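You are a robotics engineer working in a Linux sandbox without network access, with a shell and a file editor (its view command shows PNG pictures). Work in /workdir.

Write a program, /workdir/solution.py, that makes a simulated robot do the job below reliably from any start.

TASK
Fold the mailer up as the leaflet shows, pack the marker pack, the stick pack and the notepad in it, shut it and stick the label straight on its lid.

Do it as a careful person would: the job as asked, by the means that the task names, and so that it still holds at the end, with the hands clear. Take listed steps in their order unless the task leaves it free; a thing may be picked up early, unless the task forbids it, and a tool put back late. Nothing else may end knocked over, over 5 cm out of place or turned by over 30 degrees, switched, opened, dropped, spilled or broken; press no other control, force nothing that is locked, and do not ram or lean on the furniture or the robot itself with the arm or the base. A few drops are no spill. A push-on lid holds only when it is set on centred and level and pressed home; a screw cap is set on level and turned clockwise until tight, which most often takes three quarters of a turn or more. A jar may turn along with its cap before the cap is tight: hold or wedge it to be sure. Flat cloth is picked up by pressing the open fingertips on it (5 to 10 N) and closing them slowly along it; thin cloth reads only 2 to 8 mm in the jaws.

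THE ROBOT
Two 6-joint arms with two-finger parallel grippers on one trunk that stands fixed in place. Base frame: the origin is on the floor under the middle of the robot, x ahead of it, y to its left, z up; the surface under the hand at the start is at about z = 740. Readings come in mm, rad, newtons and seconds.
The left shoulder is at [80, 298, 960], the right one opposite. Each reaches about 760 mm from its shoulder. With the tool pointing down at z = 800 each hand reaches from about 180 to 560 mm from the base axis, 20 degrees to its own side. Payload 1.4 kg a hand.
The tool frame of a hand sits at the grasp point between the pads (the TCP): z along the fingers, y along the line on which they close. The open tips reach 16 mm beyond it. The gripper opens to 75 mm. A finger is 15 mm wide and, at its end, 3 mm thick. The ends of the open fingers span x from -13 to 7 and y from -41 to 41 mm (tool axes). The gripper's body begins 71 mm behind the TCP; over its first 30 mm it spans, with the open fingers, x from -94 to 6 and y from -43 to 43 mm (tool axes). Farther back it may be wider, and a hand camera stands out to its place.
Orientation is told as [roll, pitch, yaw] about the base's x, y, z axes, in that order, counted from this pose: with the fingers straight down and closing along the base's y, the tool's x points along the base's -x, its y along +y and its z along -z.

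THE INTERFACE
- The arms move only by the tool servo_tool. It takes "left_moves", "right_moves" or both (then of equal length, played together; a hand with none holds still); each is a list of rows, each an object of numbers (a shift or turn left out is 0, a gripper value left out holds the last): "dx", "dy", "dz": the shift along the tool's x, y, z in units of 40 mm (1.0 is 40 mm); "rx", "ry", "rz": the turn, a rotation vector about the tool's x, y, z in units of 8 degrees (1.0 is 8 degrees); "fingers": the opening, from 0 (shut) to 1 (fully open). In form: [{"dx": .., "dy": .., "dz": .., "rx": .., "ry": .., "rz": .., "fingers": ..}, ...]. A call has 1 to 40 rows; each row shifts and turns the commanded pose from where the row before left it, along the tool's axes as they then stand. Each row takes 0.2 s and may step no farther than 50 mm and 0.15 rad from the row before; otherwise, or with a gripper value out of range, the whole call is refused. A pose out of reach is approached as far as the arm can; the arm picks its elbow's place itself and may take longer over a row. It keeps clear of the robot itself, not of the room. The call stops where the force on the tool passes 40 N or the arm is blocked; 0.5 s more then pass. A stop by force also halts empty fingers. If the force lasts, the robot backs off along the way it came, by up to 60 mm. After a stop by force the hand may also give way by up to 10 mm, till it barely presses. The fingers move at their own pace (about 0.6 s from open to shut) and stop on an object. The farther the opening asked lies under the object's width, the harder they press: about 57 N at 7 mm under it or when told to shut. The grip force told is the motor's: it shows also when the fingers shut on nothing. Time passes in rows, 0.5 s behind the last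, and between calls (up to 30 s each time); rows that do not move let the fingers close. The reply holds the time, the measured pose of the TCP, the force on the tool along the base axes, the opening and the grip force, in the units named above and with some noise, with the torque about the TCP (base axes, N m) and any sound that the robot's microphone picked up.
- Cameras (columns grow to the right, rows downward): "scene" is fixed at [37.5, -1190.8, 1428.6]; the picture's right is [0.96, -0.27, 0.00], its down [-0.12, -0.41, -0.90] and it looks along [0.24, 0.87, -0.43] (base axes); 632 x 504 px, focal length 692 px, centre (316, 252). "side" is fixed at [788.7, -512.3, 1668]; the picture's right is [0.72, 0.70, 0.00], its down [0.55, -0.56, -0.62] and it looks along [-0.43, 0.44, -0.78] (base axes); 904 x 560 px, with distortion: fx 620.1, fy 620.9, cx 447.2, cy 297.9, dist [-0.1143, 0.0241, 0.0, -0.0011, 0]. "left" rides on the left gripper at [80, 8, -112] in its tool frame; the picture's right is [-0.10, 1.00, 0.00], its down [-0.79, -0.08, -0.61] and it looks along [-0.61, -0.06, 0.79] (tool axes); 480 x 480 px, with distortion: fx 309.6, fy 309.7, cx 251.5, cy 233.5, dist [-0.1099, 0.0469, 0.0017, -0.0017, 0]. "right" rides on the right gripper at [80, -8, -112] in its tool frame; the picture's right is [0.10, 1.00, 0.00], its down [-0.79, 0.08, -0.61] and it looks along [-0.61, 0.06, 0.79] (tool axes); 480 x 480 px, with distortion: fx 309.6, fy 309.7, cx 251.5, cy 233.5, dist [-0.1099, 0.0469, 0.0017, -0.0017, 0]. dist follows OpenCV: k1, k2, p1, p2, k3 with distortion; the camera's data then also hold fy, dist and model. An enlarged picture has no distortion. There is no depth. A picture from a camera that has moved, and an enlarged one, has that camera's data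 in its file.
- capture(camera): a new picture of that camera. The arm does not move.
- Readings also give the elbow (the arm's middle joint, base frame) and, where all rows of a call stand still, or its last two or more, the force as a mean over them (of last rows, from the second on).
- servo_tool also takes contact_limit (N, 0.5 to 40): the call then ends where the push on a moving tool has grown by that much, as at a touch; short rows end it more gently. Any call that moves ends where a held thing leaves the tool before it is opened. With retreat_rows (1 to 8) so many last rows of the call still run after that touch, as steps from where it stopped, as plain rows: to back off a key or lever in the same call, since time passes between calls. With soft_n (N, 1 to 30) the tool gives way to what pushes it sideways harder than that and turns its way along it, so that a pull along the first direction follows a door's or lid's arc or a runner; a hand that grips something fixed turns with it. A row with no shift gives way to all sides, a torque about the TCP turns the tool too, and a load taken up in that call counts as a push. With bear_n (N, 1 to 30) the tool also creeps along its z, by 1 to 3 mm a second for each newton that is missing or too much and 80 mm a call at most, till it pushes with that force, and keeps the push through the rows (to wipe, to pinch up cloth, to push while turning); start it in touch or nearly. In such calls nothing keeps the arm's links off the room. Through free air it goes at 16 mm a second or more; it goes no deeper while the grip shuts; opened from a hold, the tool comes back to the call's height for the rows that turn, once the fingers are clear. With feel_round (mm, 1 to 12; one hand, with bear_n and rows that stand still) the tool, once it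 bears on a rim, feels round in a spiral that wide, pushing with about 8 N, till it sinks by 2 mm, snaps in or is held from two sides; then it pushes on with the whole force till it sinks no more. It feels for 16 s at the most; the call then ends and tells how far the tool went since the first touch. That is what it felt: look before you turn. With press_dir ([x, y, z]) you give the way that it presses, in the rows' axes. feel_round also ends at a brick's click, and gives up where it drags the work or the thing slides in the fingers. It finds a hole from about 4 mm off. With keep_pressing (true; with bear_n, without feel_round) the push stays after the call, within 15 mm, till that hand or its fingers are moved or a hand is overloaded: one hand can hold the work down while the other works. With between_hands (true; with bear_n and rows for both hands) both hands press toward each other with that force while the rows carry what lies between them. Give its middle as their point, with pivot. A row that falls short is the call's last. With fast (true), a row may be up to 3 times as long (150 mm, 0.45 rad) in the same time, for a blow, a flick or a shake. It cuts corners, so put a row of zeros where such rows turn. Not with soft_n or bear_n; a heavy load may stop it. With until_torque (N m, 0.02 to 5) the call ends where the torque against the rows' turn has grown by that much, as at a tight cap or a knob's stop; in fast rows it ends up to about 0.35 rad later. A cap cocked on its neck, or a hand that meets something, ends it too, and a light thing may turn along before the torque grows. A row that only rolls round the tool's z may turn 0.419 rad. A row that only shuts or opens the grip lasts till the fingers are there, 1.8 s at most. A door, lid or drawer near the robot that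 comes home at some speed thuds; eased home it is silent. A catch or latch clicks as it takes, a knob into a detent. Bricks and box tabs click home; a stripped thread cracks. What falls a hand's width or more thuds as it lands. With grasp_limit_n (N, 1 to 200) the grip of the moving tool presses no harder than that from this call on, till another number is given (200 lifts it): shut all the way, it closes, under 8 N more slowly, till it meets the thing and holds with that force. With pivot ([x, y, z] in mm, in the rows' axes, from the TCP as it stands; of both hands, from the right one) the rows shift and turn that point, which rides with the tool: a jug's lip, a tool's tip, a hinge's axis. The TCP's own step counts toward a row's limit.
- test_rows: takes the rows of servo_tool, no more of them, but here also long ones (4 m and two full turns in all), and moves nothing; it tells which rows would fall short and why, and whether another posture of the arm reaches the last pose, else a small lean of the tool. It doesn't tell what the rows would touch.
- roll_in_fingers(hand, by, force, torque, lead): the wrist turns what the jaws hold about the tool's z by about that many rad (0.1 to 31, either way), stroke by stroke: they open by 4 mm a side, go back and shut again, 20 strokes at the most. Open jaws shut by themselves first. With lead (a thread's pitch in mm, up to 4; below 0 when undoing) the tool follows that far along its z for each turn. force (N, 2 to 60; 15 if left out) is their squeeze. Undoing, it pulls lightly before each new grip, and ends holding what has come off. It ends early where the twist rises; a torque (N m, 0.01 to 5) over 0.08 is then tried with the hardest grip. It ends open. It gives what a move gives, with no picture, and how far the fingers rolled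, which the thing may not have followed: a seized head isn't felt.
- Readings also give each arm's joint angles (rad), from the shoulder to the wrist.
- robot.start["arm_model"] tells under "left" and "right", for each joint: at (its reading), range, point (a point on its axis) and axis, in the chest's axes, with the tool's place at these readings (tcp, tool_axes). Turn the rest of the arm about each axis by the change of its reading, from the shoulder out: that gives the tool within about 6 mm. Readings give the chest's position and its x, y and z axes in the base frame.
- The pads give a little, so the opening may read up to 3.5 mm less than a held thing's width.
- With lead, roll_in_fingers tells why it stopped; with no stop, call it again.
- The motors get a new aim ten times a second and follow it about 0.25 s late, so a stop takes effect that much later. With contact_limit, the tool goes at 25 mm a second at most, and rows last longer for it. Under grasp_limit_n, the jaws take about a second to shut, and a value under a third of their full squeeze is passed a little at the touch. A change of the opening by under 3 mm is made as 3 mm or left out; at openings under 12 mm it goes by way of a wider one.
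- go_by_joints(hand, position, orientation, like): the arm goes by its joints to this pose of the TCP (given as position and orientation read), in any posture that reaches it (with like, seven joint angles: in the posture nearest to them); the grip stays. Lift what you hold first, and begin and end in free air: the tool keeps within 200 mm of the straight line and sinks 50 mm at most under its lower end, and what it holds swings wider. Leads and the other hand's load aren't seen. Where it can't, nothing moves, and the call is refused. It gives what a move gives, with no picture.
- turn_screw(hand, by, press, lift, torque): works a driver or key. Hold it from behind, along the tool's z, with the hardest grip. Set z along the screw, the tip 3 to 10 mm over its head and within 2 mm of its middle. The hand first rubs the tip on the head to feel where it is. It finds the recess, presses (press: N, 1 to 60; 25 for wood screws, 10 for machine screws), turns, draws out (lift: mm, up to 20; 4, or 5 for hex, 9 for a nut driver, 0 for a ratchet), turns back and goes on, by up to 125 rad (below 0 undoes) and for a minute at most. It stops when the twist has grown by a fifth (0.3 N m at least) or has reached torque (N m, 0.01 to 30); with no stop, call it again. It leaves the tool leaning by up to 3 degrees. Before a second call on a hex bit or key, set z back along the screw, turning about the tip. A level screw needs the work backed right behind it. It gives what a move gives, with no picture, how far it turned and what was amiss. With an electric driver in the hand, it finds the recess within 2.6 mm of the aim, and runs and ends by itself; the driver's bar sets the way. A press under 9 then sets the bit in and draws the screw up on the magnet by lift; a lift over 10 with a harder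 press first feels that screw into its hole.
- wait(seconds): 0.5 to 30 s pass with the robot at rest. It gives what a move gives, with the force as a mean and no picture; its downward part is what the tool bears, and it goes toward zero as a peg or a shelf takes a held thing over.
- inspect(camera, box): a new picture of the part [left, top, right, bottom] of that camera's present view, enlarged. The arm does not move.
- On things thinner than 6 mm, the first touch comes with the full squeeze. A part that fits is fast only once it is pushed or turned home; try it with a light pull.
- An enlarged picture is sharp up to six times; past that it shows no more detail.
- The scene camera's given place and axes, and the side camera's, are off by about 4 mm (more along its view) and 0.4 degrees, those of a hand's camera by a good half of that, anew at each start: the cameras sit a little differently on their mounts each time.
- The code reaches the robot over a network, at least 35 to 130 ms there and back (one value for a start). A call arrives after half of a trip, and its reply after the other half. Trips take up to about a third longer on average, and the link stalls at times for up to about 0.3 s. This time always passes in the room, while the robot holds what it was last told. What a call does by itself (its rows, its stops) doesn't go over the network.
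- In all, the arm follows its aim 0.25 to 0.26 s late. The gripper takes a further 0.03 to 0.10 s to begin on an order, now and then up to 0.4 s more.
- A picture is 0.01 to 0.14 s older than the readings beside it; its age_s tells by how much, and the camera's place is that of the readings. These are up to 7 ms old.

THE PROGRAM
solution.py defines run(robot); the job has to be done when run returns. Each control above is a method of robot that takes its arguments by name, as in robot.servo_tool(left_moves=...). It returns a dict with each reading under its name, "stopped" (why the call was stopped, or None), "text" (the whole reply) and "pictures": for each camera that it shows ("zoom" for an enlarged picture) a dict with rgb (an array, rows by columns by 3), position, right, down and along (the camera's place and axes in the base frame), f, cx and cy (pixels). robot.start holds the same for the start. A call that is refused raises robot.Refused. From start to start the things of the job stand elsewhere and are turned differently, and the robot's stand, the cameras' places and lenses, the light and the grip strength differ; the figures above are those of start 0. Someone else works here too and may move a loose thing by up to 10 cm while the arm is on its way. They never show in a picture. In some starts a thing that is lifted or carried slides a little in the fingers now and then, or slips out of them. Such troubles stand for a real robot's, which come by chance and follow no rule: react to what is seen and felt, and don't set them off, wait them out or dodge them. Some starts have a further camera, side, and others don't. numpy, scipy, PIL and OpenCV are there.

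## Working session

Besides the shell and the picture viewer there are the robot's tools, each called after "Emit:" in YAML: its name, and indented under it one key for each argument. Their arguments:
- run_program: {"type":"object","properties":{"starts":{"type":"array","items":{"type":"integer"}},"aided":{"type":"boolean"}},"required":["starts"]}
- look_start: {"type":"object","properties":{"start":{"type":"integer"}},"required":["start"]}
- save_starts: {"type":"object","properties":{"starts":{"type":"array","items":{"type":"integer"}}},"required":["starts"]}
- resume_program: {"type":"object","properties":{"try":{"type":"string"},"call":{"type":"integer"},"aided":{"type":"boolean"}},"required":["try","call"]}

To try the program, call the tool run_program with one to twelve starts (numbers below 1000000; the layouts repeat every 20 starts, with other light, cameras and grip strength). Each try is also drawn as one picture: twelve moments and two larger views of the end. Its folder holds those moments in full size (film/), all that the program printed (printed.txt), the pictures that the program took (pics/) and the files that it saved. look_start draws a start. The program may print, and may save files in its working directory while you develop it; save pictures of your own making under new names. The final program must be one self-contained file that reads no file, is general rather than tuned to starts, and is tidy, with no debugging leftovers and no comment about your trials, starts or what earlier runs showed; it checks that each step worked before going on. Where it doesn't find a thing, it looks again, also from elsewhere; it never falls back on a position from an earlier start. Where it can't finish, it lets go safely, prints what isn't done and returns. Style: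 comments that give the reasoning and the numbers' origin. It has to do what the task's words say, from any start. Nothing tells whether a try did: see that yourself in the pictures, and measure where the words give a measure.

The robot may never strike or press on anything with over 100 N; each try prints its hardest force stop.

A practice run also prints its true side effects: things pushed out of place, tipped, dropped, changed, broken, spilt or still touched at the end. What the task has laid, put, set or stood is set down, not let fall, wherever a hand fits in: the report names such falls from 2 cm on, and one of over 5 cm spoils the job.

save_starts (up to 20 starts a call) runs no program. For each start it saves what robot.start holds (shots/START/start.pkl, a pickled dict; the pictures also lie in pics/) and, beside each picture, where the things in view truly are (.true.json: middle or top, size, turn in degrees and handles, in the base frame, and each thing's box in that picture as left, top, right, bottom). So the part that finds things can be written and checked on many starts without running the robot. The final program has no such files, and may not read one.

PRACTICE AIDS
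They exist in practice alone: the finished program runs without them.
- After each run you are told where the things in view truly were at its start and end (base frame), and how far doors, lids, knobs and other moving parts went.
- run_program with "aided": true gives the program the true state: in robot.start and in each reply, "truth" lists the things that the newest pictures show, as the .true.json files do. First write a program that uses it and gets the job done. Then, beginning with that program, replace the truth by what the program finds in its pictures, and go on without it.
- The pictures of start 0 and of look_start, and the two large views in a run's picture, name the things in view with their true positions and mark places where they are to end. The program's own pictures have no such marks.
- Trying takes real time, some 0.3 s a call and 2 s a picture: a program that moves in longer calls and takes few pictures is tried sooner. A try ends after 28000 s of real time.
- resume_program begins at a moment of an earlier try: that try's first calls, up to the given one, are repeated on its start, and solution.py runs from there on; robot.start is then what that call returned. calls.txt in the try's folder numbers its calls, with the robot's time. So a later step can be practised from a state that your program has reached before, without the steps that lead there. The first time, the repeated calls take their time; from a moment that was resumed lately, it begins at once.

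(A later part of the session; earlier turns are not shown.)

Emit:
run_program:
  starts: [224,225,227,229,230,232,233,235,236,240,243,253]

```text
start 224: the program ran to its end; ended at 2303 s after 1142 calls; force stops 0; side effects: none; picture: runs/129_start224/film.png
truly, at the start (base frame, mm): mailer middle [413.0, 218.0, 741.0], turned -141.0 degrees; marker pack middle [323.0, 533.0, 750.0], turned -141.0 degrees; mailer inside top [415.0, 215.0, 743.0], turned -141.0 degrees; stick pack middle [453.0, 467.0, 750.0], turned -58.0 degrees; notepad middle [234.0, 398.0, 749.0], turned -104.0 degrees; label middle [385.0, -205.0, 815.0], turned -102.0 degrees; mailer right inner wall middle [252.0, 87.0, 741.0], turned to 0.0 degrees (shut 90.0, open 0.0); mailer right wall top middle [280.0, 109.0, 741.0], turned to 0.0 degrees (shut 90.0, open 0.0); mailer right back ear middle [373.0, 63.0, 741.0], turned to 0.0 degrees (shut 90.0, open 0.0); mailer right outer wall middle [307.0, 132.0, 741.0], turned to 0.0 degrees (shut 90.0, open 0.0); mailer front wall middle [352.0, 292.0, 741.0], turned to 0.0 degrees (shut 90.0, open 0.0); mailer left front ear middle [452.0, 373.0, 741.0], turned to -0.0 degrees (shut 90.0, open 0.0); mailer right lid wing middle [445.0, -5.0, 741.0], turned to 0.0 degrees (shut 90.0, open 0.0); mailer right front ear middle [253.0, 210.0, 741.0], turned to -0.0 degrees (shut 90.0, open 0.0); mailer back wall middle [474.0, 143.0, 741.0], turned to -0.0 degrees (shut 90.0, open 0.0); mailer left outer wall middle [518.0, 304.0, 741.0], turned to 0.0 degrees (shut 90.0, open 0.0)
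truly, at the end (base frame, mm): mailer middle [435.0, 26.0, 741.0], turned -88.0 degrees; marker pack middle [470.0, 26.0, 753.0], turned 92.0 degrees; mailer inside top [439.0, 26.0, 743.0], turned -88.0 degrees; stick pack middle [415.0, 28.0, 753.0], turned 92.0 degrees; notepad middle [438.0, 28.0, 773.0], turned 91.0 degrees; label middle [433.0, 7.0, 806.0], turned -87.0 degrees; label feeder middle [425.0, -214.0, 777.0], turned -102.0 degrees; mailer left wall top middle [431.0, 126.0, 806.0], turned to 92.9 degrees (shut 90.0, open 0.0); mailer left front ear middle [396.0, 124.0, 773.0], turned to 89.6 degrees (shut 90.0, open 0.0); mailer left outer wall middle [431.0, 129.0, 774.0], turned to 89.6 degrees (shut 90.0, open 0.0); mailer left inner wall middle [431.0, 122.0, 774.0], turned to 86.4 degrees (shut 90.0, open 0.0); mailer left lid wing middle [432.0, 115.0, 780.0], turned to 95.4 degrees (shut 90.0, open 0.0); mailer left back ear middle [466.0, 127.0, 772.0], turned to 89.6 degrees (shut 90.0, open 0.0); mailer right wall top middle [438.0, -75.0, 806.0], turned to 92.6 degrees (shut 90.0, open 0.0); mailer right front ear middle [403.0, -76.0, 773.0], turned to 89.6 degrees (shut 90.0, open 0.0); mailer right outer wall middle [438.0, -78.0, 774.0], turned to 89.6 degrees (shut 90.0, open 0.0)
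truly, parts that move: mailer right inner wall turns from 90 (shut) to 0 (open) degrees: 0 at the start, 0 to 131.2 on the way, 86.8 at the end; mailer right wall top turns from 90 (shut) to 0 (open) degrees: 0 at the start, -0.1 to 94 on the way, 92.6 at the end; mailer right back ear turns from 90 (shut) to 0 (open) degrees: 0 at the start, 0 to 166 on the way, 89.6 at the end; mailer right outer wall turns from 90 (shut) to 0 (open) degrees: 0 at the start, 0 to 90.5 on the way, 89.6 at the end; mailer front wall turns from 90 (shut) to 0 (open) degrees: 0 at the start, 0 to 151 on the way, 89.4 at the end; mailer left front ear turns from 90 (shut) to 0 (open) degrees: -0 at the start, -44.7 to 157.2 on the way, 89.6 at the end; mailer right lid wing turns from 90 (shut) to 0 (open) degrees: 0 at the start, 0 to 164.1 on the way, 95.4 at the end; mailer right front ear turns from 90 (shut) to 0 (open) degrees: -0 at the start, -44.7 to 155.3 on the way, 89.6 at the end
The marker pack slipped out of the jaws.
The label is 4 mm from its place and 1 degrees askew.
The mailer is folded, packed, shut and labelled.

start 225: the program ran to its end; ended at 2060 s after 1047 calls; force stops 0; side effects: none; picture: runs/129_start225/film.png
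truly, at the start (base frame, mm): mailer middle [448.0, 91.0, 741.0], turned -113.0 degrees; marker pack middle [561.0, 557.0, 750.0], turned 20.0 degrees; mailer inside top [452.0, 90.0, 743.0], turned -113.0 degrees; stick pack middle [541.0, 455.0, 750.0], turned 9.0 degrees; notepad middle [684.0, 229.0, 749.0], turned -54.0 degrees; label middle [489.0, -236.0, 815.0], turned -95.0 degrees; mailer right front ear middle [310.0, 11.0, 741.0], turned to -0.0 degrees (shut 90.0, open 0.0); mailer right wall top middle [380.0, -67.0, 741.0], turned to 0.0 degrees (shut 90.0, open 0.0); mailer right inner wall middle [366.0, -99.0, 741.0], turned to 0.0 degrees (shut 90.0, open 0.0); mailer right outer wall middle [394.0, -34.0, 741.0], turned to 0.0 degrees (shut 90.0, open 0.0); mailer front wall middle [360.0, 129.0, 741.0], turned to 0.0 degrees (shut 90.0, open 0.0); mailer right back ear middle [485.0, -65.0, 741.0], turned to 0.0 degrees (shut 90.0, open 0.0); mailer back wall middle [537.0, 53.0, 741.0], turned to -0.0 degrees (shut 90.0, open 0.0); mailer left front ear middle [412.0, 247.0, 741.0], turned to -0.0 degrees (shut 90.0, open 0.0); mailer right lid wing middle [579.0, -92.0, 741.0], turned to 0.0 degrees (shut 90.0, open 0.0); label feeder middle [529.0, -239.0, 777.0], turned -95.0 degrees
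truly, at the end (base frame, mm): mailer middle [438.0, 65.0, 741.0], turned -96.0 degrees; marker pack middle [472.0, 49.0, 753.0], turned -98.0 degrees; mailer inside top [442.0, 65.0, 743.0], turned -96.0 degrees; stick pack middle [421.0, 58.0, 753.0], turned -99.0 degrees; notepad middle [438.0, 68.0, 773.0], turned 84.0 degrees; label middle [437.0, 45.0, 806.0], turned -93.0 degrees; mailer left front ear middle [413.0, 168.0, 773.0], turned to 89.6 degrees (shut 90.0, open 0.0); mailer left wall top middle [449.0, 165.0, 806.0], turned to 93.2 degrees (shut 90.0, open 0.0); mailer left outer wall middle [449.0, 168.0, 774.0], turned to 89.6 degrees (shut 90.0, open 0.0); mailer left inner wall middle [448.0, 161.0, 774.0], turned to 86.1 degrees (shut 90.0, open 0.0); mailer left lid wing middle [448.0, 154.0, 780.0], turned to 96.1 degrees (shut 90.0, open 0.0); label feeder middle [529.0, -240.0, 777.0], turned -95.0 degrees; mailer left back ear middle [483.0, 161.0, 772.0], turned to 89.6 degrees (shut 90.0, open 0.0); mailer front wall middle [374.0, 72.0, 774.0], turned to 89.4 degrees (shut 90.0, open 0.0); mailer tuck flap middle [378.0, 71.0, 773.0], turned to 88.1 degrees (shut 90.0, open 0.0); mailer lid middle [439.0, 65.0, 804.0], turned to 91.5 degrees (shut 90.0, open 0.0)
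truly, parts that move: mailer right front ear turns from 90 (shut) to 0 (open) degrees: -0 at the start, -31.9 to 156.6 on the way, 89.6 at the end; mailer right wall top turns from 90 (shut) to 0 (open) degrees: 0 at the start, -0.1 to 93.7 on the way, 92.7 at the end; mailer right inner wall turns from 90 (shut) to 0 (open) degrees: 0 at the start, 0 to 126.8 on the way, 86.7 at the end; mailer right outer wall turns from 90 (shut) to 0 (open) degrees: 0 at the start, 0 to 90.5 on the way, 89.6 at the end; mailer front wall turns from 90 (shut) to 0 (open) degrees: 0 at the start, 0 to 148 on the way, 89.4 at the end; mailer right back ear turns from 90 (shut) to 0 (open) degrees: 0 at the start, 0 to 160.8 on the way, 89.6 at the end; mailer back wall turns from 90 (shut) to 0 (open) degrees: -0 at the start, -0 to 91 on the way, 90.7 at the end; mailer left front ear turns from 90 (shut) to 0 (open) degrees: -0 at the start, -31.9 to 157.9 on the way, 89.6 at the end
The label is 0 mm from its place and 3 degrees askew.
The mailer is folded, packed, shut and labelled.

start 227: the program ran to its end; ended at 2085 s after 1056 calls; force stops 0; side effects: none; picture: runs/129_start227/film.png
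truly, at the start (base frame, mm): mailer middle [353.0, 88.0, 741.0], turned -124.0 degrees; marker pack middle [428.0, 473.0, 750.0], turned 82.0 degrees; mailer inside top [356.0, 85.0, 743.0], turned -124.0 degrees; stick pack middle [569.0, 283.0, 750.0], turned -34.0 degrees; notepad middle [240.0, 435.0, 749.0], turned 2.0 degrees; label middle [395.0, -347.0, 815.0], turned -77.0 degrees; mailer right outer wall middle [276.0, -25.0, 741.0], turned to 0.0 degrees (shut 90.0, open 0.0); mailer right wall top middle [256.0, -54.0, 741.0], turned to 0.0 degrees (shut 90.0, open 0.0); mailer right inner wall middle [236.0, -84.0, 741.0], turned to 0.0 degrees (shut 90.0, open 0.0); mailer right front ear middle [202.0, 35.0, 741.0], turned to -0.0 degrees (shut 90.0, open 0.0); mailer right back ear middle [359.0, -72.0, 741.0], turned to 0.0 degrees (shut 90.0, open 0.0); mailer front wall middle [273.0, 142.0, 741.0], turned to 0.0 degrees (shut 90.0, open 0.0); mailer back wall middle [433.0, 33.0, 741.0], turned to -0.0 degrees (shut 90.0, open 0.0); mailer left front ear middle [347.0, 247.0, 741.0], turned to -0.0 degrees (shut 90.0, open 0.0); mailer right lid wing middle [447.0, -117.0, 741.0], turned to 0.0 degrees (shut 90.0, open 0.0); mailer left inner wall middle [470.0, 259.0, 741.0], turned to 0.0 degrees (shut 90.0, open 0.0)
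truly, at the end (base frame, mm): mailer middle [448.0, 13.0, 741.0], turned -73.0 degrees; marker pack middle [475.0, 23.0, 753.0], turned -73.0 degrees; mailer inside top [451.0, 14.0, 743.0], turned -73.0 degrees; stick pack middle [426.0, 7.0, 753.0], turned 106.0 degrees; notepad middle [450.0, 11.0, 773.0], turned -73.0 degrees; label middle [454.0, -8.0, 806.0], turned -73.0 degrees; label feeder middle [434.0, -338.0, 777.0], turned -77.0 degrees; mailer left wall top middle [418.0, 109.0, 806.0], turned to 90.8 degrees (shut 90.0, open 0.0); mailer left front ear middle [384.0, 98.0, 773.0], turned to 89.6 degrees (shut 90.0, open 0.0); mailer left outer wall middle [417.0, 112.0, 774.0], turned to 89.6 degrees (shut 90.0, open 0.0); mailer left inner wall middle [419.0, 105.0, 774.0], turned to 88.6 degrees (shut 90.0, open 0.0); mailer left lid wing middle [421.0, 99.0, 780.0], turned to 95.4 degrees (shut 90.0, open 0.0); mailer left back ear middle [451.0, 119.0, 772.0], turned to 89.6 degrees (shut 90.0, open 0.0); mailer right front ear middle [443.0, -93.0, 773.0], turned to 89.6 degrees (shut 90.0, open 0.0); mailer right wall top middle [477.0, -83.0, 807.0], turned to 88.5 degrees (shut 90.0, open 0.0); mailer right outer wall middle [478.0, -86.0, 774.0], turned to 89.6 degrees (shut 90.0, open 0.0)
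truly, parts that move: mailer right outer wall turns from 90 (shut) to 0 (open) degrees: 0 at the start, 0 to 90.5 on the way, 89.6 at the end; mailer right wall top turns from 90 (shut) to 0 (open) degrees: 0 at the start, -0.1 to 89.7 on the way, 88.5 at the end; mailer right inner wall turns from 90 (shut) to 0 (open) degrees: 0 at the start, 0 to 128.8 on the way, 90.9 at the end; mailer right front ear turns from 90 (shut) to 0 (open) degrees: -0 at the start, -34.4 to 156.7 on the way, 89.6 at the end; mailer right back ear turns from 90 (shut) to 0 (open) degrees: 0 at the start, 0 to 158.6 on the way, 89.6 at the end; mailer front wall turns from 90 (shut) to 0 (open) degrees: 0 at the start, 0 to 148.5 on the way, 89.4 at the end; mailer back wall turns from 90 (shut) to 0 (open) degrees: -0 at the start, -0 to 91 on the way, 91 at the end; mailer left front ear turns from 90 (shut) to 0 (open) degrees: -0 at the start, -34.4 to 158.9 on the way, 89.6 at the end
The label is 2 mm from its place and 1 degrees askew.
The mailer is folded, packed, shut and labelled.

start 229: the program ran to its end; ended at 2184 s after 1128 calls; force stops 0; side effects: none; picture: runs/129_start229/film.png
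truly, at the start (base frame, mm): mailer middle [457.0, -36.0, 741.0], turned 125.0 degrees; marker pack middle [607.0, 297.0, 750.0], turned 131.0 degrees; mailer inside top [454.0, -38.0, 743.0], turned 125.0 degrees; stick pack middle [335.0, 258.0, 750.0], turned -106.0 degrees; notepad middle [605.0, 156.0, 749.0], turned 139.0 degrees; label middle [458.0, -408.0, 815.0], turned -78.0 degrees; mailer right inner wall middle [339.0, 134.0, 741.0], turned to 0.0 degrees (shut 90.0, open 0.0); mailer right wall top middle [359.0, 105.0, 741.0], turned to 0.0 degrees (shut 90.0, open 0.0); mailer right outer wall middle [379.0, 76.0, 741.0], turned to 0.0 degrees (shut 90.0, open 0.0); mailer right back ear middle [305.0, 15.0, 741.0], turned to 0.0 degrees (shut 90.0, open 0.0); label feeder middle [497.0, -399.0, 777.0], turned -78.0 degrees; mailer right front ear middle [462.0, 124.0, 741.0], turned to -0.0 degrees (shut 90.0, open 0.0); mailer left lid wing middle [366.0, -242.0, 741.0], turned to 0.0 degrees (shut 90.0, open 0.0); mailer tuck flap middle [225.0, -198.0, 741.0], turned to -0.0 degrees (shut 90.0, open 0.0); mailer right lid wing middle [233.0, -51.0, 741.0], turned to 0.0 degrees (shut 90.0, open 0.0); mailer lid middle [300.0, -145.0, 741.0], turned to 0.0 degrees (shut 90.0, open 0.0)
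truly, at the end (base frame, mm): mailer middle [447.0, -8.0, 741.0], turned -73.0 degrees; marker pack middle [479.0, -3.0, 753.0], turned 107.0 degrees; mailer inside top [451.0, -7.0, 743.0], turned -73.0 degrees; stick pack middle [425.0, -8.0, 753.0], turned 107.0 degrees; notepad middle [448.0, -6.0, 773.0], turned -74.0 degrees; label middle [450.0, -29.0, 806.0], turned -71.0 degrees; label feeder middle [497.0, -399.0, 777.0], turned -78.0 degrees; mailer left wall top middle [418.0, 88.0, 807.0], turned to 90.1 degrees (shut 90.0, open 0.0); mailer right front ear middle [442.0, -114.0, 773.0], turned to 89.6 degrees (shut 90.0, open 0.0); mailer right wall top middle [476.0, -104.0, 807.0], turned to 87.7 degrees (shut 90.0, open 0.0); mailer left front ear middle [384.0, 77.0, 773.0], turned to 89.6 degrees (shut 90.0, open 0.0); mailer left outer wall middle [417.0, 91.0, 774.0], turned to 89.6 degrees (shut 90.0, open 0.0); mailer left inner wall middle [419.0, 84.0, 774.0], turned to 89.2 degrees (shut 90.0, open 0.0); mailer left lid wing middle [421.0, 78.0, 780.0], turned to 93.8 degrees (shut 90.0, open 0.0); mailer left back ear middle [451.0, 98.0, 772.0], turned to 89.6 degrees (shut 90.0, open 0.0); mailer right outer wall middle [477.0, -107.0, 774.0], turned to 89.6 degrees (shut 90.0, open 0.0)
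truly, parts that move: mailer right inner wall turns from 90 (shut) to 0 (open) degrees: 0 at the start, 0 to 126.9 on the way, 91.7 at the end; mailer right wall top turns from 90 (shut) to 0 (open) degrees: 0 at the start, -0.1 to 89.1 on the way, 87.7 at the end; mailer right outer wall turns from 90 (shut) to 0 (open) degrees: 0 at the start, 0 to 90.5 on the way, 89.6 at the end; mailer right back ear turns from 90 (shut) to 0 (open) degrees: 0 at the start, 0 to 160.3 on the way, 89.6 at the end; mailer right front ear turns from 90 (shut) to 0 (open) degrees: -0 at the start, -48.3 to 158.3 on the way, 89.6 at the end; mailer left lid wing turns from 90 (shut) to 0 (open) degrees: 0 at the start, 0 to 158.3 on the way, 93.8 at the end; mailer tuck flap turns from 90 (shut) to 0 (open) degrees: -0 at the start, -0 to 121.7 on the way, 88.4 at the end; mailer right lid wing turns from 90 (shut) to 0 (open) degrees: 0 at the start, -0.1 to 160.6 on the way, 95.4 at the end
The label is 4 mm from its place and 2 degrees askew.
The mailer is folded, packed, shut and labelled.

start 230: the program ran to its end; ended at 2145 s after 1061 calls; force stops 0; side effects: none; picture: runs/129_start230/film.png
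truly, at the start (base frame, mm): mailer middle [316.0, 62.0, 741.0], turned -89.0 degrees; marker pack middle [381.0, 367.0, 750.0], turned 177.0 degrees; mailer inside top [320.0, 62.0, 743.0], turned -89.0 degrees; stick pack middle [303.0, 461.0, 750.0], turned 122.0 degrees; notepad middle [573.0, 277.0, 749.0], turned -10.0 degrees; label middle [529.0, -198.0, 815.0], turned -88.0 degrees; mailer right front ear middle [224.0, -69.0, 741.0], turned to -0.0 degrees (shut 90.0, open 0.0); mailer right outer wall middle [319.0, -74.0, 741.0], turned to 0.0 degrees (shut 90.0, open 0.0); mailer front wall middle [220.0, 59.0, 741.0], turned to 0.0 degrees (shut 90.0, open 0.0); mailer left inner wall middle [311.0, 269.0, 741.0], turned to 0.0 degrees (shut 90.0, open 0.0); mailer right wall top middle [320.0, -110.0, 741.0], turned to 0.0 degrees (shut 90.0, open 0.0); mailer left wall top middle [312.0, 234.0, 741.0], turned to 0.0 degrees (shut 90.0, open 0.0); mailer right inner wall middle [321.0, -145.0, 741.0], turned to 0.0 degrees (shut 90.0, open 0.0); mailer right back ear middle [414.0, -65.0, 741.0], turned to 0.0 degrees (shut 90.0, open 0.0); mailer left outer wall middle [313.0, 198.0, 741.0], turned to 0.0 degrees (shut 90.0, open 0.0); mailer back wall middle [413.0, 64.0, 741.0], turned to -0.0 degrees (shut 90.0, open 0.0)
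truly, at the end (base frame, mm): mailer middle [424.0, 15.0, 741.0], turned -74.0 degrees; marker pack middle [458.0, 21.0, 753.0], turned 105.0 degrees; mailer inside top [428.0, 16.0, 743.0], turned -74.0 degrees; stick pack middle [406.0, 11.0, 753.0], turned -75.0 degrees; notepad middle [424.0, 13.0, 773.0], turned 105.0 degrees; label middle [429.0, -4.0, 806.0], turned -73.0 degrees; mailer left wall top middle [397.0, 111.0, 806.0], turned to 90.5 degrees (shut 90.0, open 0.0); mailer left front ear middle [363.0, 101.0, 773.0], turned to 89.6 degrees (shut 90.0, open 0.0); mailer left outer wall middle [396.0, 114.0, 774.0], turned to 89.6 degrees (shut 90.0, open 0.0); mailer left inner wall middle [398.0, 108.0, 774.0], turned to 88.9 degrees (shut 90.0, open 0.0); mailer left lid wing middle [400.0, 101.0, 780.0], turned to 95.4 degrees (shut 90.0, open 0.0); mailer left back ear middle [430.0, 121.0, 772.0], turned to 89.6 degrees (shut 90.0, open 0.0); mailer right front ear middle [417.0, -91.0, 773.0], turned to 89.6 degrees (shut 90.0, open 0.0); mailer right wall top middle [451.0, -82.0, 806.0], turned to 93.2 degrees (shut 90.0, open 0.0); mailer right outer wall middle [452.0, -85.0, 774.0], turned to 89.6 degrees (shut 90.0, open 0.0); mailer right inner wall middle [450.0, -78.0, 774.0], turned to 86.1 degrees (shut 90.0, open 0.0)
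truly, parts that move: mailer right front ear turns from 90 (shut) to 0 (open) degrees: -0 at the start, -29.5 to 157.3 on the way, 89.6 at the end; mailer right outer wall turns from 90 (shut) to 0 (open) degrees: 0 at the start, 0 to 90.5 on the way, 89.6 at the end; mailer front wall turns from 90 (shut) to 0 (open) degrees: 0 at the start, 0 to 147.4 on the way, 89.4 at the end; mailer left inner wall turns from 90 (shut) to 0 (open) degrees: 0 at the start, 0 to 127.5 on the way, 88.9 at the end; mailer right wall top turns from 90 (shut) to 0 (open) degrees: 0 at the start, -0.3 to 93.9 on the way, 93.2 at the end; mailer left wall top turns from 90 (shut) to 0 (open) degrees: 0 at the start, -0.1 to 91.7 on the way, 90.5 at the end; mailer right inner wall turns from 90 (shut) to 0 (open) degrees: 0 at the start, 0 to 130.8 on the way, 86.1 at the end; mailer right back ear turns from 90 (shut) to 0 (open) degrees: 0 at the start, 0 to 157.9 on the way, 89.6 at the end
The label is 1 mm from its place and 1 degrees askew.
The mailer is folded, packed, shut and labelled.

start 232: the program ran to its end; ended at 2141 s after 1069 calls; force stops 2, the hardest at 41 N; side effects: none; picture: runs/129_start232/film.png
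truly, at the start (base frame, mm): mailer middle [433.0, 134.0, 741.0], turned 136.0 degrees; marker pack middle [467.0, 450.0, 750.0], turned -79.0 degrees; mailer inside top [430.0, 131.0, 743.0], turned 136.0 degrees; stick pack middle [200.0, 309.0, 750.0], turned -99.0 degrees; notepad middle [276.0, 427.0, 749.0], turned -102.0 degrees; label middle [352.0, -286.0, 815.0], turned -63.0 degrees; label feeder middle [388.0, -268.0, 777.0], turned -63.0 degrees; mailer right inner wall middle [284.0, 278.0, 741.0], turned to 0.0 degrees (shut 90.0, open 0.0); mailer right wall top middle [310.0, 254.0, 741.0], turned to 0.0 degrees (shut 90.0, open 0.0); mailer right front ear middle [407.0, 292.0, 741.0], turned to -0.0 degrees (shut 90.0, open 0.0); mailer right outer wall middle [335.0, 229.0, 741.0], turned to 0.0 degrees (shut 90.0, open 0.0); mailer right back ear middle [274.0, 155.0, 741.0], turned to 0.0 degrees (shut 90.0, open 0.0); mailer front wall middle [500.0, 203.0, 741.0], turned to 0.0 degrees (shut 90.0, open 0.0); mailer left lid wing middle [382.0, -85.0, 741.0], turned to 0.0 degrees (shut 90.0, open 0.0); mailer tuck flap middle [236.0, -69.0, 741.0], turned to -0.0 degrees (shut 90.0, open 0.0); mailer right lid wing middle [215.0, 77.0, 741.0], turned to 0.0 degrees (shut 90.0, open 0.0)
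truly, at the end (base frame, mm): mailer middle [411.0, -8.0, 741.0], turned -77.0 degrees; marker pack middle [450.0, -4.0, 753.0], turned -77.0 degrees; mailer inside top [415.0, -8.0, 743.0], turned -77.0 degrees; stick pack middle [395.0, -9.0, 753.0], turned 103.0 degrees; notepad middle [421.0, -3.0, 773.0], turned 102.0 degrees; label middle [419.0, -32.0, 806.0], turned -73.0 degrees; label feeder middle [388.0, -268.0, 777.0], turned -63.0 degrees; mailer left wall top middle [389.0, 89.0, 806.0], turned to 93.1 degrees (shut 90.0, open 0.0); mailer right front ear middle [399.0, -114.0, 773.0], turned to 89.6 degrees (shut 90.0, open 0.0); mailer right wall top middle [433.0, -106.0, 806.0], turned to 92.5 degrees (shut 90.0, open 0.0); mailer left outer wall middle [388.0, 93.0, 774.0], turned to 89.6 degrees (shut 90.0, open 0.0); mailer left front ear middle [355.0, 81.0, 773.0], turned to 89.6 degrees (shut 90.0, open 0.0); mailer right outer wall middle [434.0, -109.0, 774.0], turned to 89.6 degrees (shut 90.0, open 0.0); mailer left inner wall middle [390.0, 86.0, 774.0], turned to 86.2 degrees (shut 90.0, open 0.0); mailer left lid wing middle [392.0, 80.0, 780.0], turned to 94.3 degrees (shut 90.0, open 0.0); mailer right inner wall middle [432.0, -102.0, 774.0], turned to 86.8 degrees (shut 90.0, open 0.0)
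truly, parts that move: mailer right inner wall turns from 90 (shut) to 0 (open) degrees: 0 at the start, 0 to 129.3 on the way, 86.8 at the end; mailer right wall top turns from 90 (shut) to 0 (open) degrees: 0 at the start, -0.2 to 94 on the way, 92.5 at the end; mailer right front ear turns from 90 (shut) to 0 (open) degrees: -0 at the start, -27.9 to 157.8 on the way, 89.6 at the end; mailer right outer wall turns from 90 (shut) to 0 (open) degrees: 0 at the start, 0 to 90.5 on the way, 89.6 at the end; mailer right back ear turns from 90 (shut) to 0 (open) degrees: 0 at the start, 0 to 159.5 on the way, 89.6 at the end; mailer front wall turns from 90 (shut) to 0 (open) degrees: 0 at the start, 0 to 147 on the way, 89.4 at the end; mailer left lid wing turns from 90 (shut) to 0 (open) degrees: 0 at the start, 0 to 158.9 on the way, 94.3 at the end; mailer tuck flap turns from 90 (shut) to 0 (open) degrees: -0 at the start, -0 to 121.7 on the way, 88.3 at the end
The label is 4 mm from its place and 5 degrees askew.
The mailer is folded, packed, shut and labelled.

start 233: the program ran to its end; ended at 2103 s after 1072 calls; force stops 0; side effects: none; picture: runs/129_start233/film.png
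truly, at the start (base frame, mm): mailer middle [494.0, -181.0, 741.0], turned -3.0 degrees; marker pack middle [583.0, 262.0, 750.0], turned -63.0 degrees; mailer inside top [494.0, -177.0, 743.0], turned -3.0 degrees; stick pack middle [366.0, 160.0, 750.0], turned 176.0 degrees; notepad middle [261.0, 206.0, 749.0], turned -70.0 degrees; label middle [515.0, -412.0, 815.0], turned -113.0 degrees; mailer left outer wall middle [358.0, -175.0, 741.0], turned to 0.0 degrees (shut 90.0, open 0.0); mailer left wall top middle [322.0, -173.0, 741.0], turned to 0.0 degrees (shut 90.0, open 0.0); mailer left front ear middle [361.0, -270.0, 741.0], turned to -0.0 degrees (shut 90.0, open 0.0); mailer left inner wall middle [287.0, -172.0, 741.0], turned to 0.0 degrees (shut 90.0, open 0.0); mailer left lid wing middle [386.0, 17.0, 741.0], turned to 0.0 degrees (shut 90.0, open 0.0); mailer left back ear middle [370.0, -80.0, 741.0], turned to 0.0 degrees (shut 90.0, open 0.0); mailer front wall middle [489.0, -277.0, 741.0], turned to 0.0 degrees (shut 90.0, open 0.0); mailer back wall middle [498.0, -84.0, 741.0], turned to -0.0 degrees (shut 90.0, open 0.0); mailer tuck flap middle [507.0, 101.0, 741.0], turned to -0.0 degrees (shut 90.0, open 0.0); mailer lid middle [502.0, 10.0, 741.0], turned to 0.0 degrees (shut 90.0, open 0.0)
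truly, at the end (base frame, mm): mailer middle [446.0, 25.0, 741.0], turned -72.0 degrees; marker pack middle [475.0, 43.0, 753.0], turned 108.0 degrees; mailer inside top [450.0, 27.0, 743.0], turned -72.0 degrees; stick pack middle [429.0, 22.0, 753.0], turned 108.0 degrees; notepad middle [447.0, 24.0, 773.0], turned 107.0 degrees; label middle [452.0, 7.0, 806.0], turned -73.0 degrees; mailer left wall top middle [416.0, 121.0, 807.0], turned to 87.2 degrees (shut 90.0, open 0.0); mailer left front ear middle [382.0, 110.0, 773.0], turned to 89.6 degrees (shut 90.0, open 0.0); mailer left outer wall middle [415.0, 124.0, 774.0], turned to 89.6 degrees (shut 90.0, open 0.0); mailer left inner wall middle [417.0, 117.0, 775.0], turned to 92.2 degrees (shut 90.0, open 0.0); mailer left lid wing middle [419.0, 111.0, 780.0], turned to 94.6 degrees (shut 90.0, open 0.0); mailer left back ear middle [449.0, 131.0, 772.0], turned to 89.6 degrees (shut 90.0, open 0.0); label feeder middle [552.0, -428.0, 777.0], turned -113.0 degrees; mailer right front ear middle [444.0, -81.0, 773.0], turned to 89.6 degrees (shut 90.0, open 0.0); mailer right wall top middle [477.0, -70.0, 807.0], turned to 88.9 degrees (shut 90.0, open 0.0); mailer right outer wall middle [478.0, -73.0, 774.0], turned to 89.6 degrees (shut 90.0, open 0.0)
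truly, parts that move: mailer left outer wall turns from 90 (shut) to 0 (open) degrees: 0 at the start, 0 to 90.5 on the way, 89.6 at the end; mailer left wall top turns from 90 (shut) to 0 (open) degrees: 0 at the start, -0.1 to 88.9 on the way, 87.2 at the end; mailer left front ear turns from 90 (shut) to 0 (open) degrees: -0 at the start, -48.5 to 156.6 on the way, 89.6 at the end; mailer left inner wall turns from 90 (shut) to 0 (open) degrees: 0 at the start, 0 to 132.1 on the way, 92.2 at the end; mailer left lid wing turns from 90 (shut) to 0 (open) degrees: 0 at the start, 0 to 162.8 on the way, 94.6 at the end; mailer left back ear turns from 90 (shut) to 0 (open) degrees: 0 at the start, 0 to 157.4 on the way, 89.6 at the end; mailer front wall turns from 90 (shut) to 0 (open) degrees: 0 at the start, 0 to 152 on the way, 89.4 at the end; mailer back wall turns from 90 (shut) to 0 (open) degrees: -0 at the start, -0 to 91.1 on the way, 90.7 at the end
The label is 1 mm from its place and 1 degrees askew.
The mailer is folded, packed, shut and labelled.

start 235: the program ran to its end; ended at 2049 s after 1076 calls; force stops 0; side effects: none; picture: runs/129_start235/film.png
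truly, at the start (base frame, mm): mailer middle [434.0, -78.0, 741.0], turned -92.0 degrees; marker pack middle [614.0, 168.0, 750.0], turned -47.0 degrees; mailer inside top [438.0, -78.0, 743.0], turned -92.0 degrees; stick pack middle [480.0, 265.0, 750.0], turned -138.0 degrees; notepad middle [381.0, 298.0, 749.0], turned 92.0 degrees; label middle [581.0, -488.0, 815.0], turned -82.0 degrees; mailer front wall middle [338.0, -74.0, 741.0], turned to 0.0 degrees (shut 90.0, open 0.0); mailer right front ear middle [334.0, -202.0, 741.0], turned to -0.0 degrees (shut 90.0, open 0.0); mailer right outer wall middle [429.0, -214.0, 741.0], turned to 0.0 degrees (shut 90.0, open 0.0); mailer right wall top middle [427.0, -249.0, 741.0], turned to 0.0 degrees (shut 90.0, open 0.0); mailer left front ear middle [344.0, 55.0, 741.0], turned to -0.0 degrees (shut 90.0, open 0.0); mailer right inner wall middle [426.0, -285.0, 741.0], turned to 0.0 degrees (shut 90.0, open 0.0); mailer left outer wall middle [440.0, 58.0, 741.0], turned to 0.0 degrees (shut 90.0, open 0.0); mailer back wall middle [531.0, -82.0, 741.0], turned to -0.0 degrees (shut 90.0, open 0.0); mailer right back ear middle [524.0, -210.0, 741.0], turned to 0.0 degrees (shut 90.0, open 0.0); mailer left wall top middle [441.0, 94.0, 741.0], turned to 0.0 degrees (shut 90.0, open 0.0)
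truly, at the end (base frame, mm): mailer middle [395.0, 10.0, 741.0], turned -78.0 degrees; marker pack middle [434.0, 26.0, 753.0], turned -77.0 degrees; mailer inside top [399.0, 11.0, 743.0], turned -78.0 degrees; stick pack middle [384.0, 1.0, 753.0], turned 103.0 degrees; notepad middle [399.0, 15.0, 773.0], turned 103.0 degrees; label middle [400.0, -15.0, 806.0], turned -78.0 degrees; mailer left wall top middle [374.0, 108.0, 806.0], turned to 92.6 degrees (shut 90.0, open 0.0); mailer left outer wall middle [373.0, 111.0, 774.0], turned to 89.6 degrees (shut 90.0, open 0.0); mailer left front ear middle [339.0, 100.0, 773.0], turned to 89.6 degrees (shut 90.0, open 0.0); mailer left inner wall middle [374.0, 104.0, 774.0], turned to 86.7 degrees (shut 90.0, open 0.0); mailer left lid wing middle [376.0, 98.0, 780.0], turned to 95.2 degrees (shut 90.0, open 0.0); mailer left back ear middle [408.0, 115.0, 772.0], turned to 89.6 degrees (shut 90.0, open 0.0); mailer right front ear middle [382.0, -95.0, 773.0], turned to 89.6 degrees (shut 90.0, open 0.0); mailer right wall top middle [417.0, -88.0, 806.0], turned to 92.7 degrees (shut 90.0, open 0.0); mailer right outer wall middle [417.0, -91.0, 774.0], turned to 89.6 degrees (shut 90.0, open 0.0); mailer right inner wall middle [416.0, -84.0, 774.0], turned to 86.6 degrees (shut 90.0, open 0.0)
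truly, parts that move: mailer front wall turns from 90 (shut) to 0 (open) degrees: 0 at the start, 0 to 150.2 on the way, 89.4 at the end; mailer right front ear turns from 90 (shut) to 0 (open) degrees: -0 at the start, -41.2 to 157.9 on the way, 89.6 at the end; mailer right outer wall turns from 90 (shut) to 0 (open) degrees: 0 at the start, 0 to 90.5 on the way, 89.6 at the end; mailer right wall top turns from 90 (shut) to 0 (open) degrees: 0 at the start, -0.2 to 94 on the way, 92.7 at the end; mailer left front ear turns from 90 (shut) to 0 (open) degrees: -0 at the start, -41.2 to 156.7 on the way, 89.6 at the end; mailer right inner wall turns from 90 (shut) to 0 (open) degrees: 0 at the start, 0 to 127.2 on the way, 86.6 at the end; mailer left outer wall turns from 90 (shut) to 0 (open) degrees: 0 at the start, 0 to 90.5 on the way, 89.6 at the end; mailer back wall turns from 90 (shut) to 0 (open) degrees: -0 at the start, -0.1 to 91.2 on the way, 91 at the end
The label is 5 mm from its place and 1 degrees askew.
The mailer is folded, packed, shut and labelled.

start 236: the program ran to its end; ended at 2115 s after 1095 calls; force stops 0; side effects: none; picture: runs/129_start236/film.png
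truly, at the start (base frame, mm): mailer middle [456.0, 111.0, 741.0], turned -111.0 degrees; marker pack middle [626.0, 427.0, 750.0], turned 85.0 degrees; mailer inside top [460.0, 109.0, 743.0], turned -111.0 degrees; stick pack middle [388.0, 360.0, 750.0], turned 128.0 degrees; notepad middle [677.0, 264.0, 749.0], turned 146.0 degrees; label middle [419.0, -369.0, 815.0], turned -82.0 degrees; mailer left front ear middle [413.0, 265.0, 741.0], turned to -0.0 degrees (shut 90.0, open 0.0); mailer front wall middle [366.0, 145.0, 741.0], turned to 0.0 degrees (shut 90.0, open 0.0); mailer right front ear middle [322.0, 24.0, 741.0], turned to -0.0 degrees (shut 90.0, open 0.0); mailer right inner wall middle [383.0, -83.0, 741.0], turned to 0.0 degrees (shut 90.0, open 0.0); mailer right wall top middle [395.0, -50.0, 741.0], turned to 0.0 degrees (shut 90.0, open 0.0); mailer left outer wall middle [505.0, 238.0, 741.0], turned to 0.0 degrees (shut 90.0, open 0.0); mailer right outer wall middle [408.0, -16.0, 741.0], turned to 0.0 degrees (shut 90.0, open 0.0); mailer left wall top middle [518.0, 271.0, 741.0], turned to 0.0 degrees (shut 90.0, open 0.0); mailer left inner wall middle [530.0, 304.0, 741.0], turned to 0.0 degrees (shut 90.0, open 0.0); mailer right back ear middle [500.0, -43.0, 741.0], turned to 0.0 degrees (shut 90.0, open 0.0)
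truly, at the end (base frame, mm): mailer middle [448.0, 9.0, 741.0], turned -74.0 degrees; marker pack middle [481.0, 26.0, 753.0], turned -74.0 degrees; mailer inside top [452.0, 11.0, 743.0], turned -74.0 degrees; stick pack middle [428.0, 9.0, 753.0], turned -75.0 degrees; notepad middle [452.0, 7.0, 773.0], turned 105.0 degrees; label middle [453.0, -9.0, 806.0], turned -75.0 degrees; label feeder middle [459.0, -363.0, 777.0], turned -82.0 degrees; mailer left wall top middle [421.0, 106.0, 806.0], turned to 91.9 degrees (shut 90.0, open 0.0); mailer left front ear middle [386.0, 96.0, 773.0], turned to 89.6 degrees (shut 90.0, open 0.0); mailer left outer wall middle [420.0, 109.0, 774.0], turned to 89.6 degrees (shut 90.0, open 0.0); mailer left inner wall middle [422.0, 102.0, 774.0], turned to 87.5 degrees (shut 90.0, open 0.0); mailer left lid wing middle [424.0, 96.0, 780.0], turned to 94.3 degrees (shut 90.0, open 0.0); mailer left back ear middle [454.0, 115.0, 772.0], turned to 89.6 degrees (shut 90.0, open 0.0); mailer right front ear middle [442.0, -97.0, 773.0], turned to 89.6 degrees (shut 90.0, open 0.0); mailer right wall top middle [476.0, -87.0, 806.0], turned to 93.0 degrees (shut 90.0, open 0.0); mailer right outer wall middle [477.0, -90.0, 774.0], turned to 89.6 degrees (shut 90.0, open 0.0)
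truly, parts that move: mailer left front ear turns from 90 (shut) to 0 (open) degrees: -0 at the start, -38.4 to 158.1 on the way, 89.6 at the end; mailer front wall turns from 90 (shut) to 0 (open) degrees: 0 at the start, -0.1 to 149.5 on the way, 89.4 at the end; mailer right front ear turns from 90 (shut) to 0 (open) degrees: -0 at the start, -38.4 to 158 on the way, 89.6 at the end; mailer right inner wall turns from 90 (shut) to 0 (open) degrees: 0 at the start, 0 to 129.6 on the way, 86.4 at the end; mailer right wall top turns from 90 (shut) to 0 (open) degrees: 0 at the start, 0 to 93.9 on the way, 93 at the end; mailer left outer wall turns from 90 (shut) to 0 (open) degrees: 0 at the start, 0 to 90.5 on the way, 89.6 at the end; mailer right outer wall turns from 90 (shut) to 0 (open) degrees: 0 at the start, 0 to 90.5 on the way, 89.6 at the end; mailer left wall top turns from 90 (shut) to 0 (open) degrees: 0 at the start, 0 to 92.8 on the way, 91.9 at the end
The label is 1 mm from its place and 2 degrees askew.
The mailer is folded, packed, shut and labelled.

start 240: the program ran to its end; ended at 2068 s after 1079 calls; force stops 0; side effects: none; picture: runs/129_start240/film.png
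truly, at the start (base frame, mm): mailer middle [355.0, 52.0, 741.0], turned -175.0 degrees; marker pack middle [563.0, 260.0, 750.0], turned -115.0 degrees; mailer inside top [355.0, 48.0, 743.0], turned -175.0 degrees; stick pack middle [463.0, 258.0, 750.0], turned 108.0 degrees; notepad middle [357.0, 299.0, 749.0], turned -25.0 degrees; label middle [359.0, -420.0, 815.0], turned -77.0 degrees; mailer right back ear middle [234.0, -54.0, 741.0], turned to 0.0 degrees (shut 90.0, open 0.0); mailer front wall middle [346.0, 148.0, 741.0], turned to 0.0 degrees (shut 90.0, open 0.0); mailer back wall middle [363.0, -44.0, 741.0], turned to -0.0 degrees (shut 90.0, open 0.0); mailer right outer wall middle [219.0, 41.0, 741.0], turned to -0.0 degrees (shut 90.0, open 0.0); mailer right lid wing middle [255.0, -150.0, 741.0], turned to 0.0 degrees (shut 90.0, open 0.0); mailer right wall top middle [183.0, 37.0, 741.0], turned to -0.0 degrees (shut 90.0, open 0.0); mailer right front ear middle [218.0, 136.0, 741.0], turned to -0.0 degrees (shut 90.0, open 0.0); mailer lid middle [371.0, -139.0, 741.0], turned to 0.0 degrees (shut 90.0, open 0.0); mailer right inner wall middle [148.0, 35.0, 741.0], turned to -0.0 degrees (shut 90.0, open 0.0); mailer left front ear middle [475.0, 158.0, 741.0], turned to -0.0 degrees (shut 90.0, open 0.0)
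truly, at the end (base frame, mm): mailer middle [436.0, -9.0, 741.0], turned -75.0 degrees; marker pack middle [467.0, 2.0, 753.0], turned 104.0 degrees; mailer inside top [439.0, -8.0, 743.0], turned -75.0 degrees; stick pack middle [416.0, -12.0, 753.0], turned -75.0 degrees; notepad middle [432.0, -3.0, 773.0], turned 105.0 degrees; label middle [439.0, -30.0, 806.0], turned -75.0 degrees; label feeder middle [398.0, -411.0, 777.0], turned -77.0 degrees; mailer right front ear middle [427.0, -114.0, 773.0], turned to 89.6 degrees (shut 90.0, open 0.0); mailer left wall top middle [410.0, 88.0, 806.0], turned to 92.4 degrees (shut 90.0, open 0.0); mailer right wall top middle [461.0, -105.0, 807.0], turned to 87.9 degrees (shut 90.0, open 0.0); mailer left front ear middle [375.0, 79.0, 773.0], turned to 89.6 degrees (shut 90.0, open 0.0); mailer left outer wall middle [409.0, 91.0, 774.0], turned to 89.6 degrees (shut 90.0, open 0.0); mailer right outer wall middle [462.0, -109.0, 774.0], turned to 89.6 degrees (shut 90.0, open 0.0); mailer left inner wall middle [411.0, 85.0, 774.0], turned to 87.0 degrees (shut 90.0, open 0.0); mailer left lid wing middle [413.0, 79.0, 780.0], turned to 93.3 degrees (shut 90.0, open 0.0); mailer right inner wall middle [460.0, -102.0, 775.0], turned to 91.5 degrees (shut 90.0, open 0.0)
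truly, parts that move: mailer right back ear turns from 90 (shut) to 0 (open) degrees: 0 at the start, 0 to 158.9 on the way, 89.6 at the end; mailer front wall turns from 90 (shut) to 0 (open) degrees: 0 at the start, 0 to 152.8 on the way, 89.4 at the end; mailer back wall turns from 90 (shut) to 0 (open) degrees: -0 at the start, -0 to 91.1 on the way, 90.8 at the end; mailer right outer wall turns from 90 (shut) to 0 (open) degrees: -0 at the start, -0 to 90.5 on the way, 89.6 at the end; mailer right lid wing turns from 90 (shut) to 0 (open) degrees: 0 at the start, -0.1 to 162.9 on the way, 95.3 at the end; mailer right wall top turns from 90 (shut) to 0 (open) degrees: -0 at the start, -0.2 to 89.1 on the way, 87.9 at the end; mailer right front ear turns from 90 (shut) to 0 (open) degrees: -0 at the start, -51.1 to 156.6 on the way, 89.6 at the end; mailer lid turns from 90 (shut) to 0 (open) degrees: 0 at the start, -24.9 to 91.5 on the way, 91.3 at the end
The label is 3 mm from its place and 1 degrees askew.
The mailer is folded, packed, shut and labelled.

start 243: the program ran to its end; ended at 1880 s after 1013 calls; force stops 0; side effects: none; picture: runs/129_start243/film.png
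truly, at the start (base frame, mm): mailer middle [466.0, -85.0, 741.0], turned -114.0 degrees; marker pack middle [701.0, 332.0, 750.0], turned 63.0 degrees; mailer inside top [469.0, -87.0, 743.0], turned -114.0 degrees; stick pack middle [558.0, 290.0, 750.0], turned 19.0 degrees; notepad middle [425.0, 200.0, 749.0], turned 117.0 degrees; label middle [405.0, -472.0, 815.0], turned -52.0 degrees; mailer right front ear middle [327.0, -165.0, 741.0], turned to -0.0 degrees (shut 90.0, open 0.0); mailer right outer wall middle [411.0, -210.0, 741.0], turned to 0.0 degrees (shut 90.0, open 0.0); mailer right wall top middle [396.0, -243.0, 741.0], turned to 0.0 degrees (shut 90.0, open 0.0); mailer right inner wall middle [382.0, -275.0, 741.0], turned to 0.0 degrees (shut 90.0, open 0.0); mailer front wall middle [378.0, -46.0, 741.0], turned to 0.0 degrees (shut 90.0, open 0.0); mailer right back ear middle [501.0, -241.0, 741.0], turned to 0.0 degrees (shut 90.0, open 0.0); mailer back wall middle [554.0, -124.0, 741.0], turned to -0.0 degrees (shut 90.0, open 0.0); mailer left front ear middle [430.0, 71.0, 741.0], turned to -0.0 degrees (shut 90.0, open 0.0); mailer right lid wing middle [595.0, -269.0, 741.0], turned to 0.0 degrees (shut 90.0, open 0.0); mailer left outer wall middle [520.0, 39.0, 741.0], turned to 0.0 degrees (shut 90.0, open 0.0)
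truly, at the end (base frame, mm): mailer middle [449.0, 8.0, 741.0], turned -74.0 degrees; marker pack middle [484.0, 6.0, 753.0], turned -74.0 degrees; mailer inside top [452.0, 9.0, 743.0], turned -74.0 degrees; stick pack middle [432.0, -2.0, 753.0], turned -74.0 degrees; notepad middle [446.0, 5.0, 773.0], turned -74.0 degrees; label middle [459.0, -14.0, 806.0], turned -73.0 degrees; label feeder middle [437.0, -447.0, 777.0], turned -52.0 degrees; mailer left wall top middle [420.0, 104.0, 807.0], turned to 86.8 degrees (shut 90.0, open 0.0); mailer left front ear middle [386.0, 94.0, 773.0], turned to 89.6 degrees (shut 90.0, open 0.0); mailer left outer wall middle [419.0, 107.0, 774.0], turned to 89.6 degrees (shut 90.0, open 0.0); mailer left inner wall middle [421.0, 100.0, 775.0], turned to 92.5 degrees (shut 90.0, open 0.0); mailer left lid wing middle [424.0, 94.0, 780.0], turned to 94.9 degrees (shut 90.0, open 0.0); mailer left back ear middle [454.0, 114.0, 772.0], turned to 89.6 degrees (shut 90.0, open 0.0); mailer right front ear middle [443.0, -98.0, 773.0], turned to 89.6 degrees (shut 90.0, open 0.0); mailer right wall top middle [477.0, -88.0, 806.0], turned to 93.2 degrees (shut 90.0, open 0.0); mailer right outer wall middle [478.0, -91.0, 774.0], turned to 89.6 degrees (shut 90.0, open 0.0)
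truly, parts that move: mailer right front ear turns from 90 (shut) to 0 (open) degrees: -0 at the start, -30.5 to 156.6 on the way, 89.6 at the end; mailer right outer wall turns from 90 (shut) to 0 (open) degrees: 0 at the start, 0 to 90.5 on the way, 89.6 at the end; mailer right wall top turns from 90 (shut) to 0 (open) degrees: 0 at the start, 0 to 94 on the way, 93.2 at the end; mailer right inner wall turns from 90 (shut) to 0 (open) degrees: 0 at the start, 0 to 125.2 on the way, 86.2 at the end; mailer front wall turns from 90 (shut) to 0 (open) degrees: 0 at the start, 0 to 147.6 on the way, 89.4 at the end; mailer right back ear turns from 90 (shut) to 0 (open) degrees: 0 at the start, 0 to 159.1 on the way, 89.6 at the end; mailer back wall turns from 90 (shut) to 0 (open) degrees: -0 at the start, -0 to 91 on the way, 90.6 at the end; mailer left front ear turns from 90 (shut) to 0 (open) degrees: -0 at the start, -30.5 to 156.7 on the way, 89.6 at the end
The label is 5 mm from its place and 1 degrees askew.
The mailer is folded, packed, shut and labelled.

start 253: the program ran to its end; ended at 2009 s after 1061 calls; force stops 0; side effects: none; picture: runs/129_start253/film.png
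truly, at the start (base frame, mm): mailer middle [494.0, -181.0, 741.0], turned -3.0 degrees; marker pack middle [583.0, 262.0, 750.0], turned -63.0 degrees; mailer inside top [494.0, -177.0, 743.0], turned -3.0 degrees; stick pack middle [366.0, 160.0, 750.0], turned 176.0 degrees; notepad middle [261.0, 206.0, 749.0], turned -70.0 degrees; label middle [515.0, -412.0, 815.0], turned -113.0 degrees; mailer left wall top middle [322.0, -173.0, 741.0], turned to 0.0 degrees (shut 90.0, open 0.0); mailer left outer wall middle [358.0, -175.0, 741.0], turned to 0.0 degrees (shut 90.0, open 0.0); mailer left inner wall middle [287.0, -172.0, 741.0], turned to 0.0 degrees (shut 90.0, open 0.0); mailer left front ear middle [361.0, -270.0, 741.0], turned to -0.0 degrees (shut 90.0, open 0.0); mailer left lid wing middle [386.0, 17.0, 741.0], turned to 0.0 degrees (shut 90.0, open 0.0); mailer left back ear middle [370.0, -80.0, 741.0], turned to 0.0 degrees (shut 90.0, open 0.0); mailer front wall middle [489.0, -277.0, 741.0], turned to 0.0 degrees (shut 90.0, open 0.0); mailer back wall middle [498.0, -84.0, 741.0], turned to -0.0 degrees (shut 90.0, open 0.0); mailer lid middle [502.0, 10.0, 741.0], turned to 0.0 degrees (shut 90.0, open 0.0); mailer tuck flap middle [507.0, 101.0, 741.0], turned to -0.0 degrees (shut 90.0, open 0.0)
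truly, at the end (base frame, mm): mailer middle [445.0, 23.0, 741.0], turned -75.0 degrees; marker pack middle [478.0, 39.0, 753.0], turned 104.0 degrees; mailer inside top [449.0, 24.0, 743.0], turned -75.0 degrees; stick pack middle [427.0, 20.0, 753.0], turned 104.0 degrees; notepad middle [443.0, 23.0, 773.0], turned 104.0 degrees; label middle [449.0, 6.0, 806.0], turned -76.0 degrees; mailer left wall top middle [419.0, 120.0, 806.0], turned to 90.6 degrees (shut 90.0, open 0.0); mailer left front ear middle [385.0, 111.0, 773.0], turned to 89.6 degrees (shut 90.0, open 0.0); mailer left outer wall middle [418.0, 123.0, 774.0], turned to 89.6 degrees (shut 90.0, open 0.0); mailer left inner wall middle [420.0, 117.0, 774.0], turned to 88.8 degrees (shut 90.0, open 0.0); mailer left lid wing middle [422.0, 111.0, 780.0], turned to 93.4 degrees (shut 90.0, open 0.0); mailer left back ear middle [453.0, 129.0, 772.0], turned to 89.6 degrees (shut 90.0, open 0.0); label feeder middle [552.0, -428.0, 777.0], turned -113.0 degrees; mailer right front ear middle [437.0, -83.0, 773.0], turned to 89.6 degrees (shut 90.0, open 0.0); mailer right wall top middle [471.0, -73.0, 807.0], turned to 87.7 degrees (shut 90.0, open 0.0); mailer right outer wall middle [472.0, -77.0, 774.0], turned to 89.6 degrees (shut 90.0, open 0.0)
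truly, parts that move: mailer left wall top turns from 90 (shut) to 0 (open) degrees: 0 at the start, -0.1 to 91.9 on the way, 90.6 at the end; mailer left outer wall turns from 90 (shut) to 0 (open) degrees: 0 at the start, 0 to 90.5 on the way, 89.6 at the end; mailer left inner wall turns from 90 (shut) to 0 (open) degrees: 0 at the start, 0 to 134.4 on the way, 88.8 at the end; mailer left front ear turns from 90 (shut) to 0 (open) degrees: -0 at the start, -47.1 to 157.4 on the way, 89.6 at the end; mailer left lid wing turns from 90 (shut) to 0 (open) degrees: 0 at the start, 0 to 157.5 on the way, 93.4 at the end; mailer left back ear turns from 90 (shut) to 0 (open) degrees: 0 at the start, 0 to 157.7 on the way, 89.6 at the end; mailer front wall turns from 90 (shut) to 0 (open) degrees: 0 at the start, 0 to 151.7 on the way, 89.4 at the end; mailer back wall turns from 90 (shut) to 0 (open) degrees: -0 at the start, -0 to 91.2 on the way, 90.7 at the end
The label is 3 mm from its place and 1 degrees askew.
The mailer is folded, packed, shut and labelled.
```

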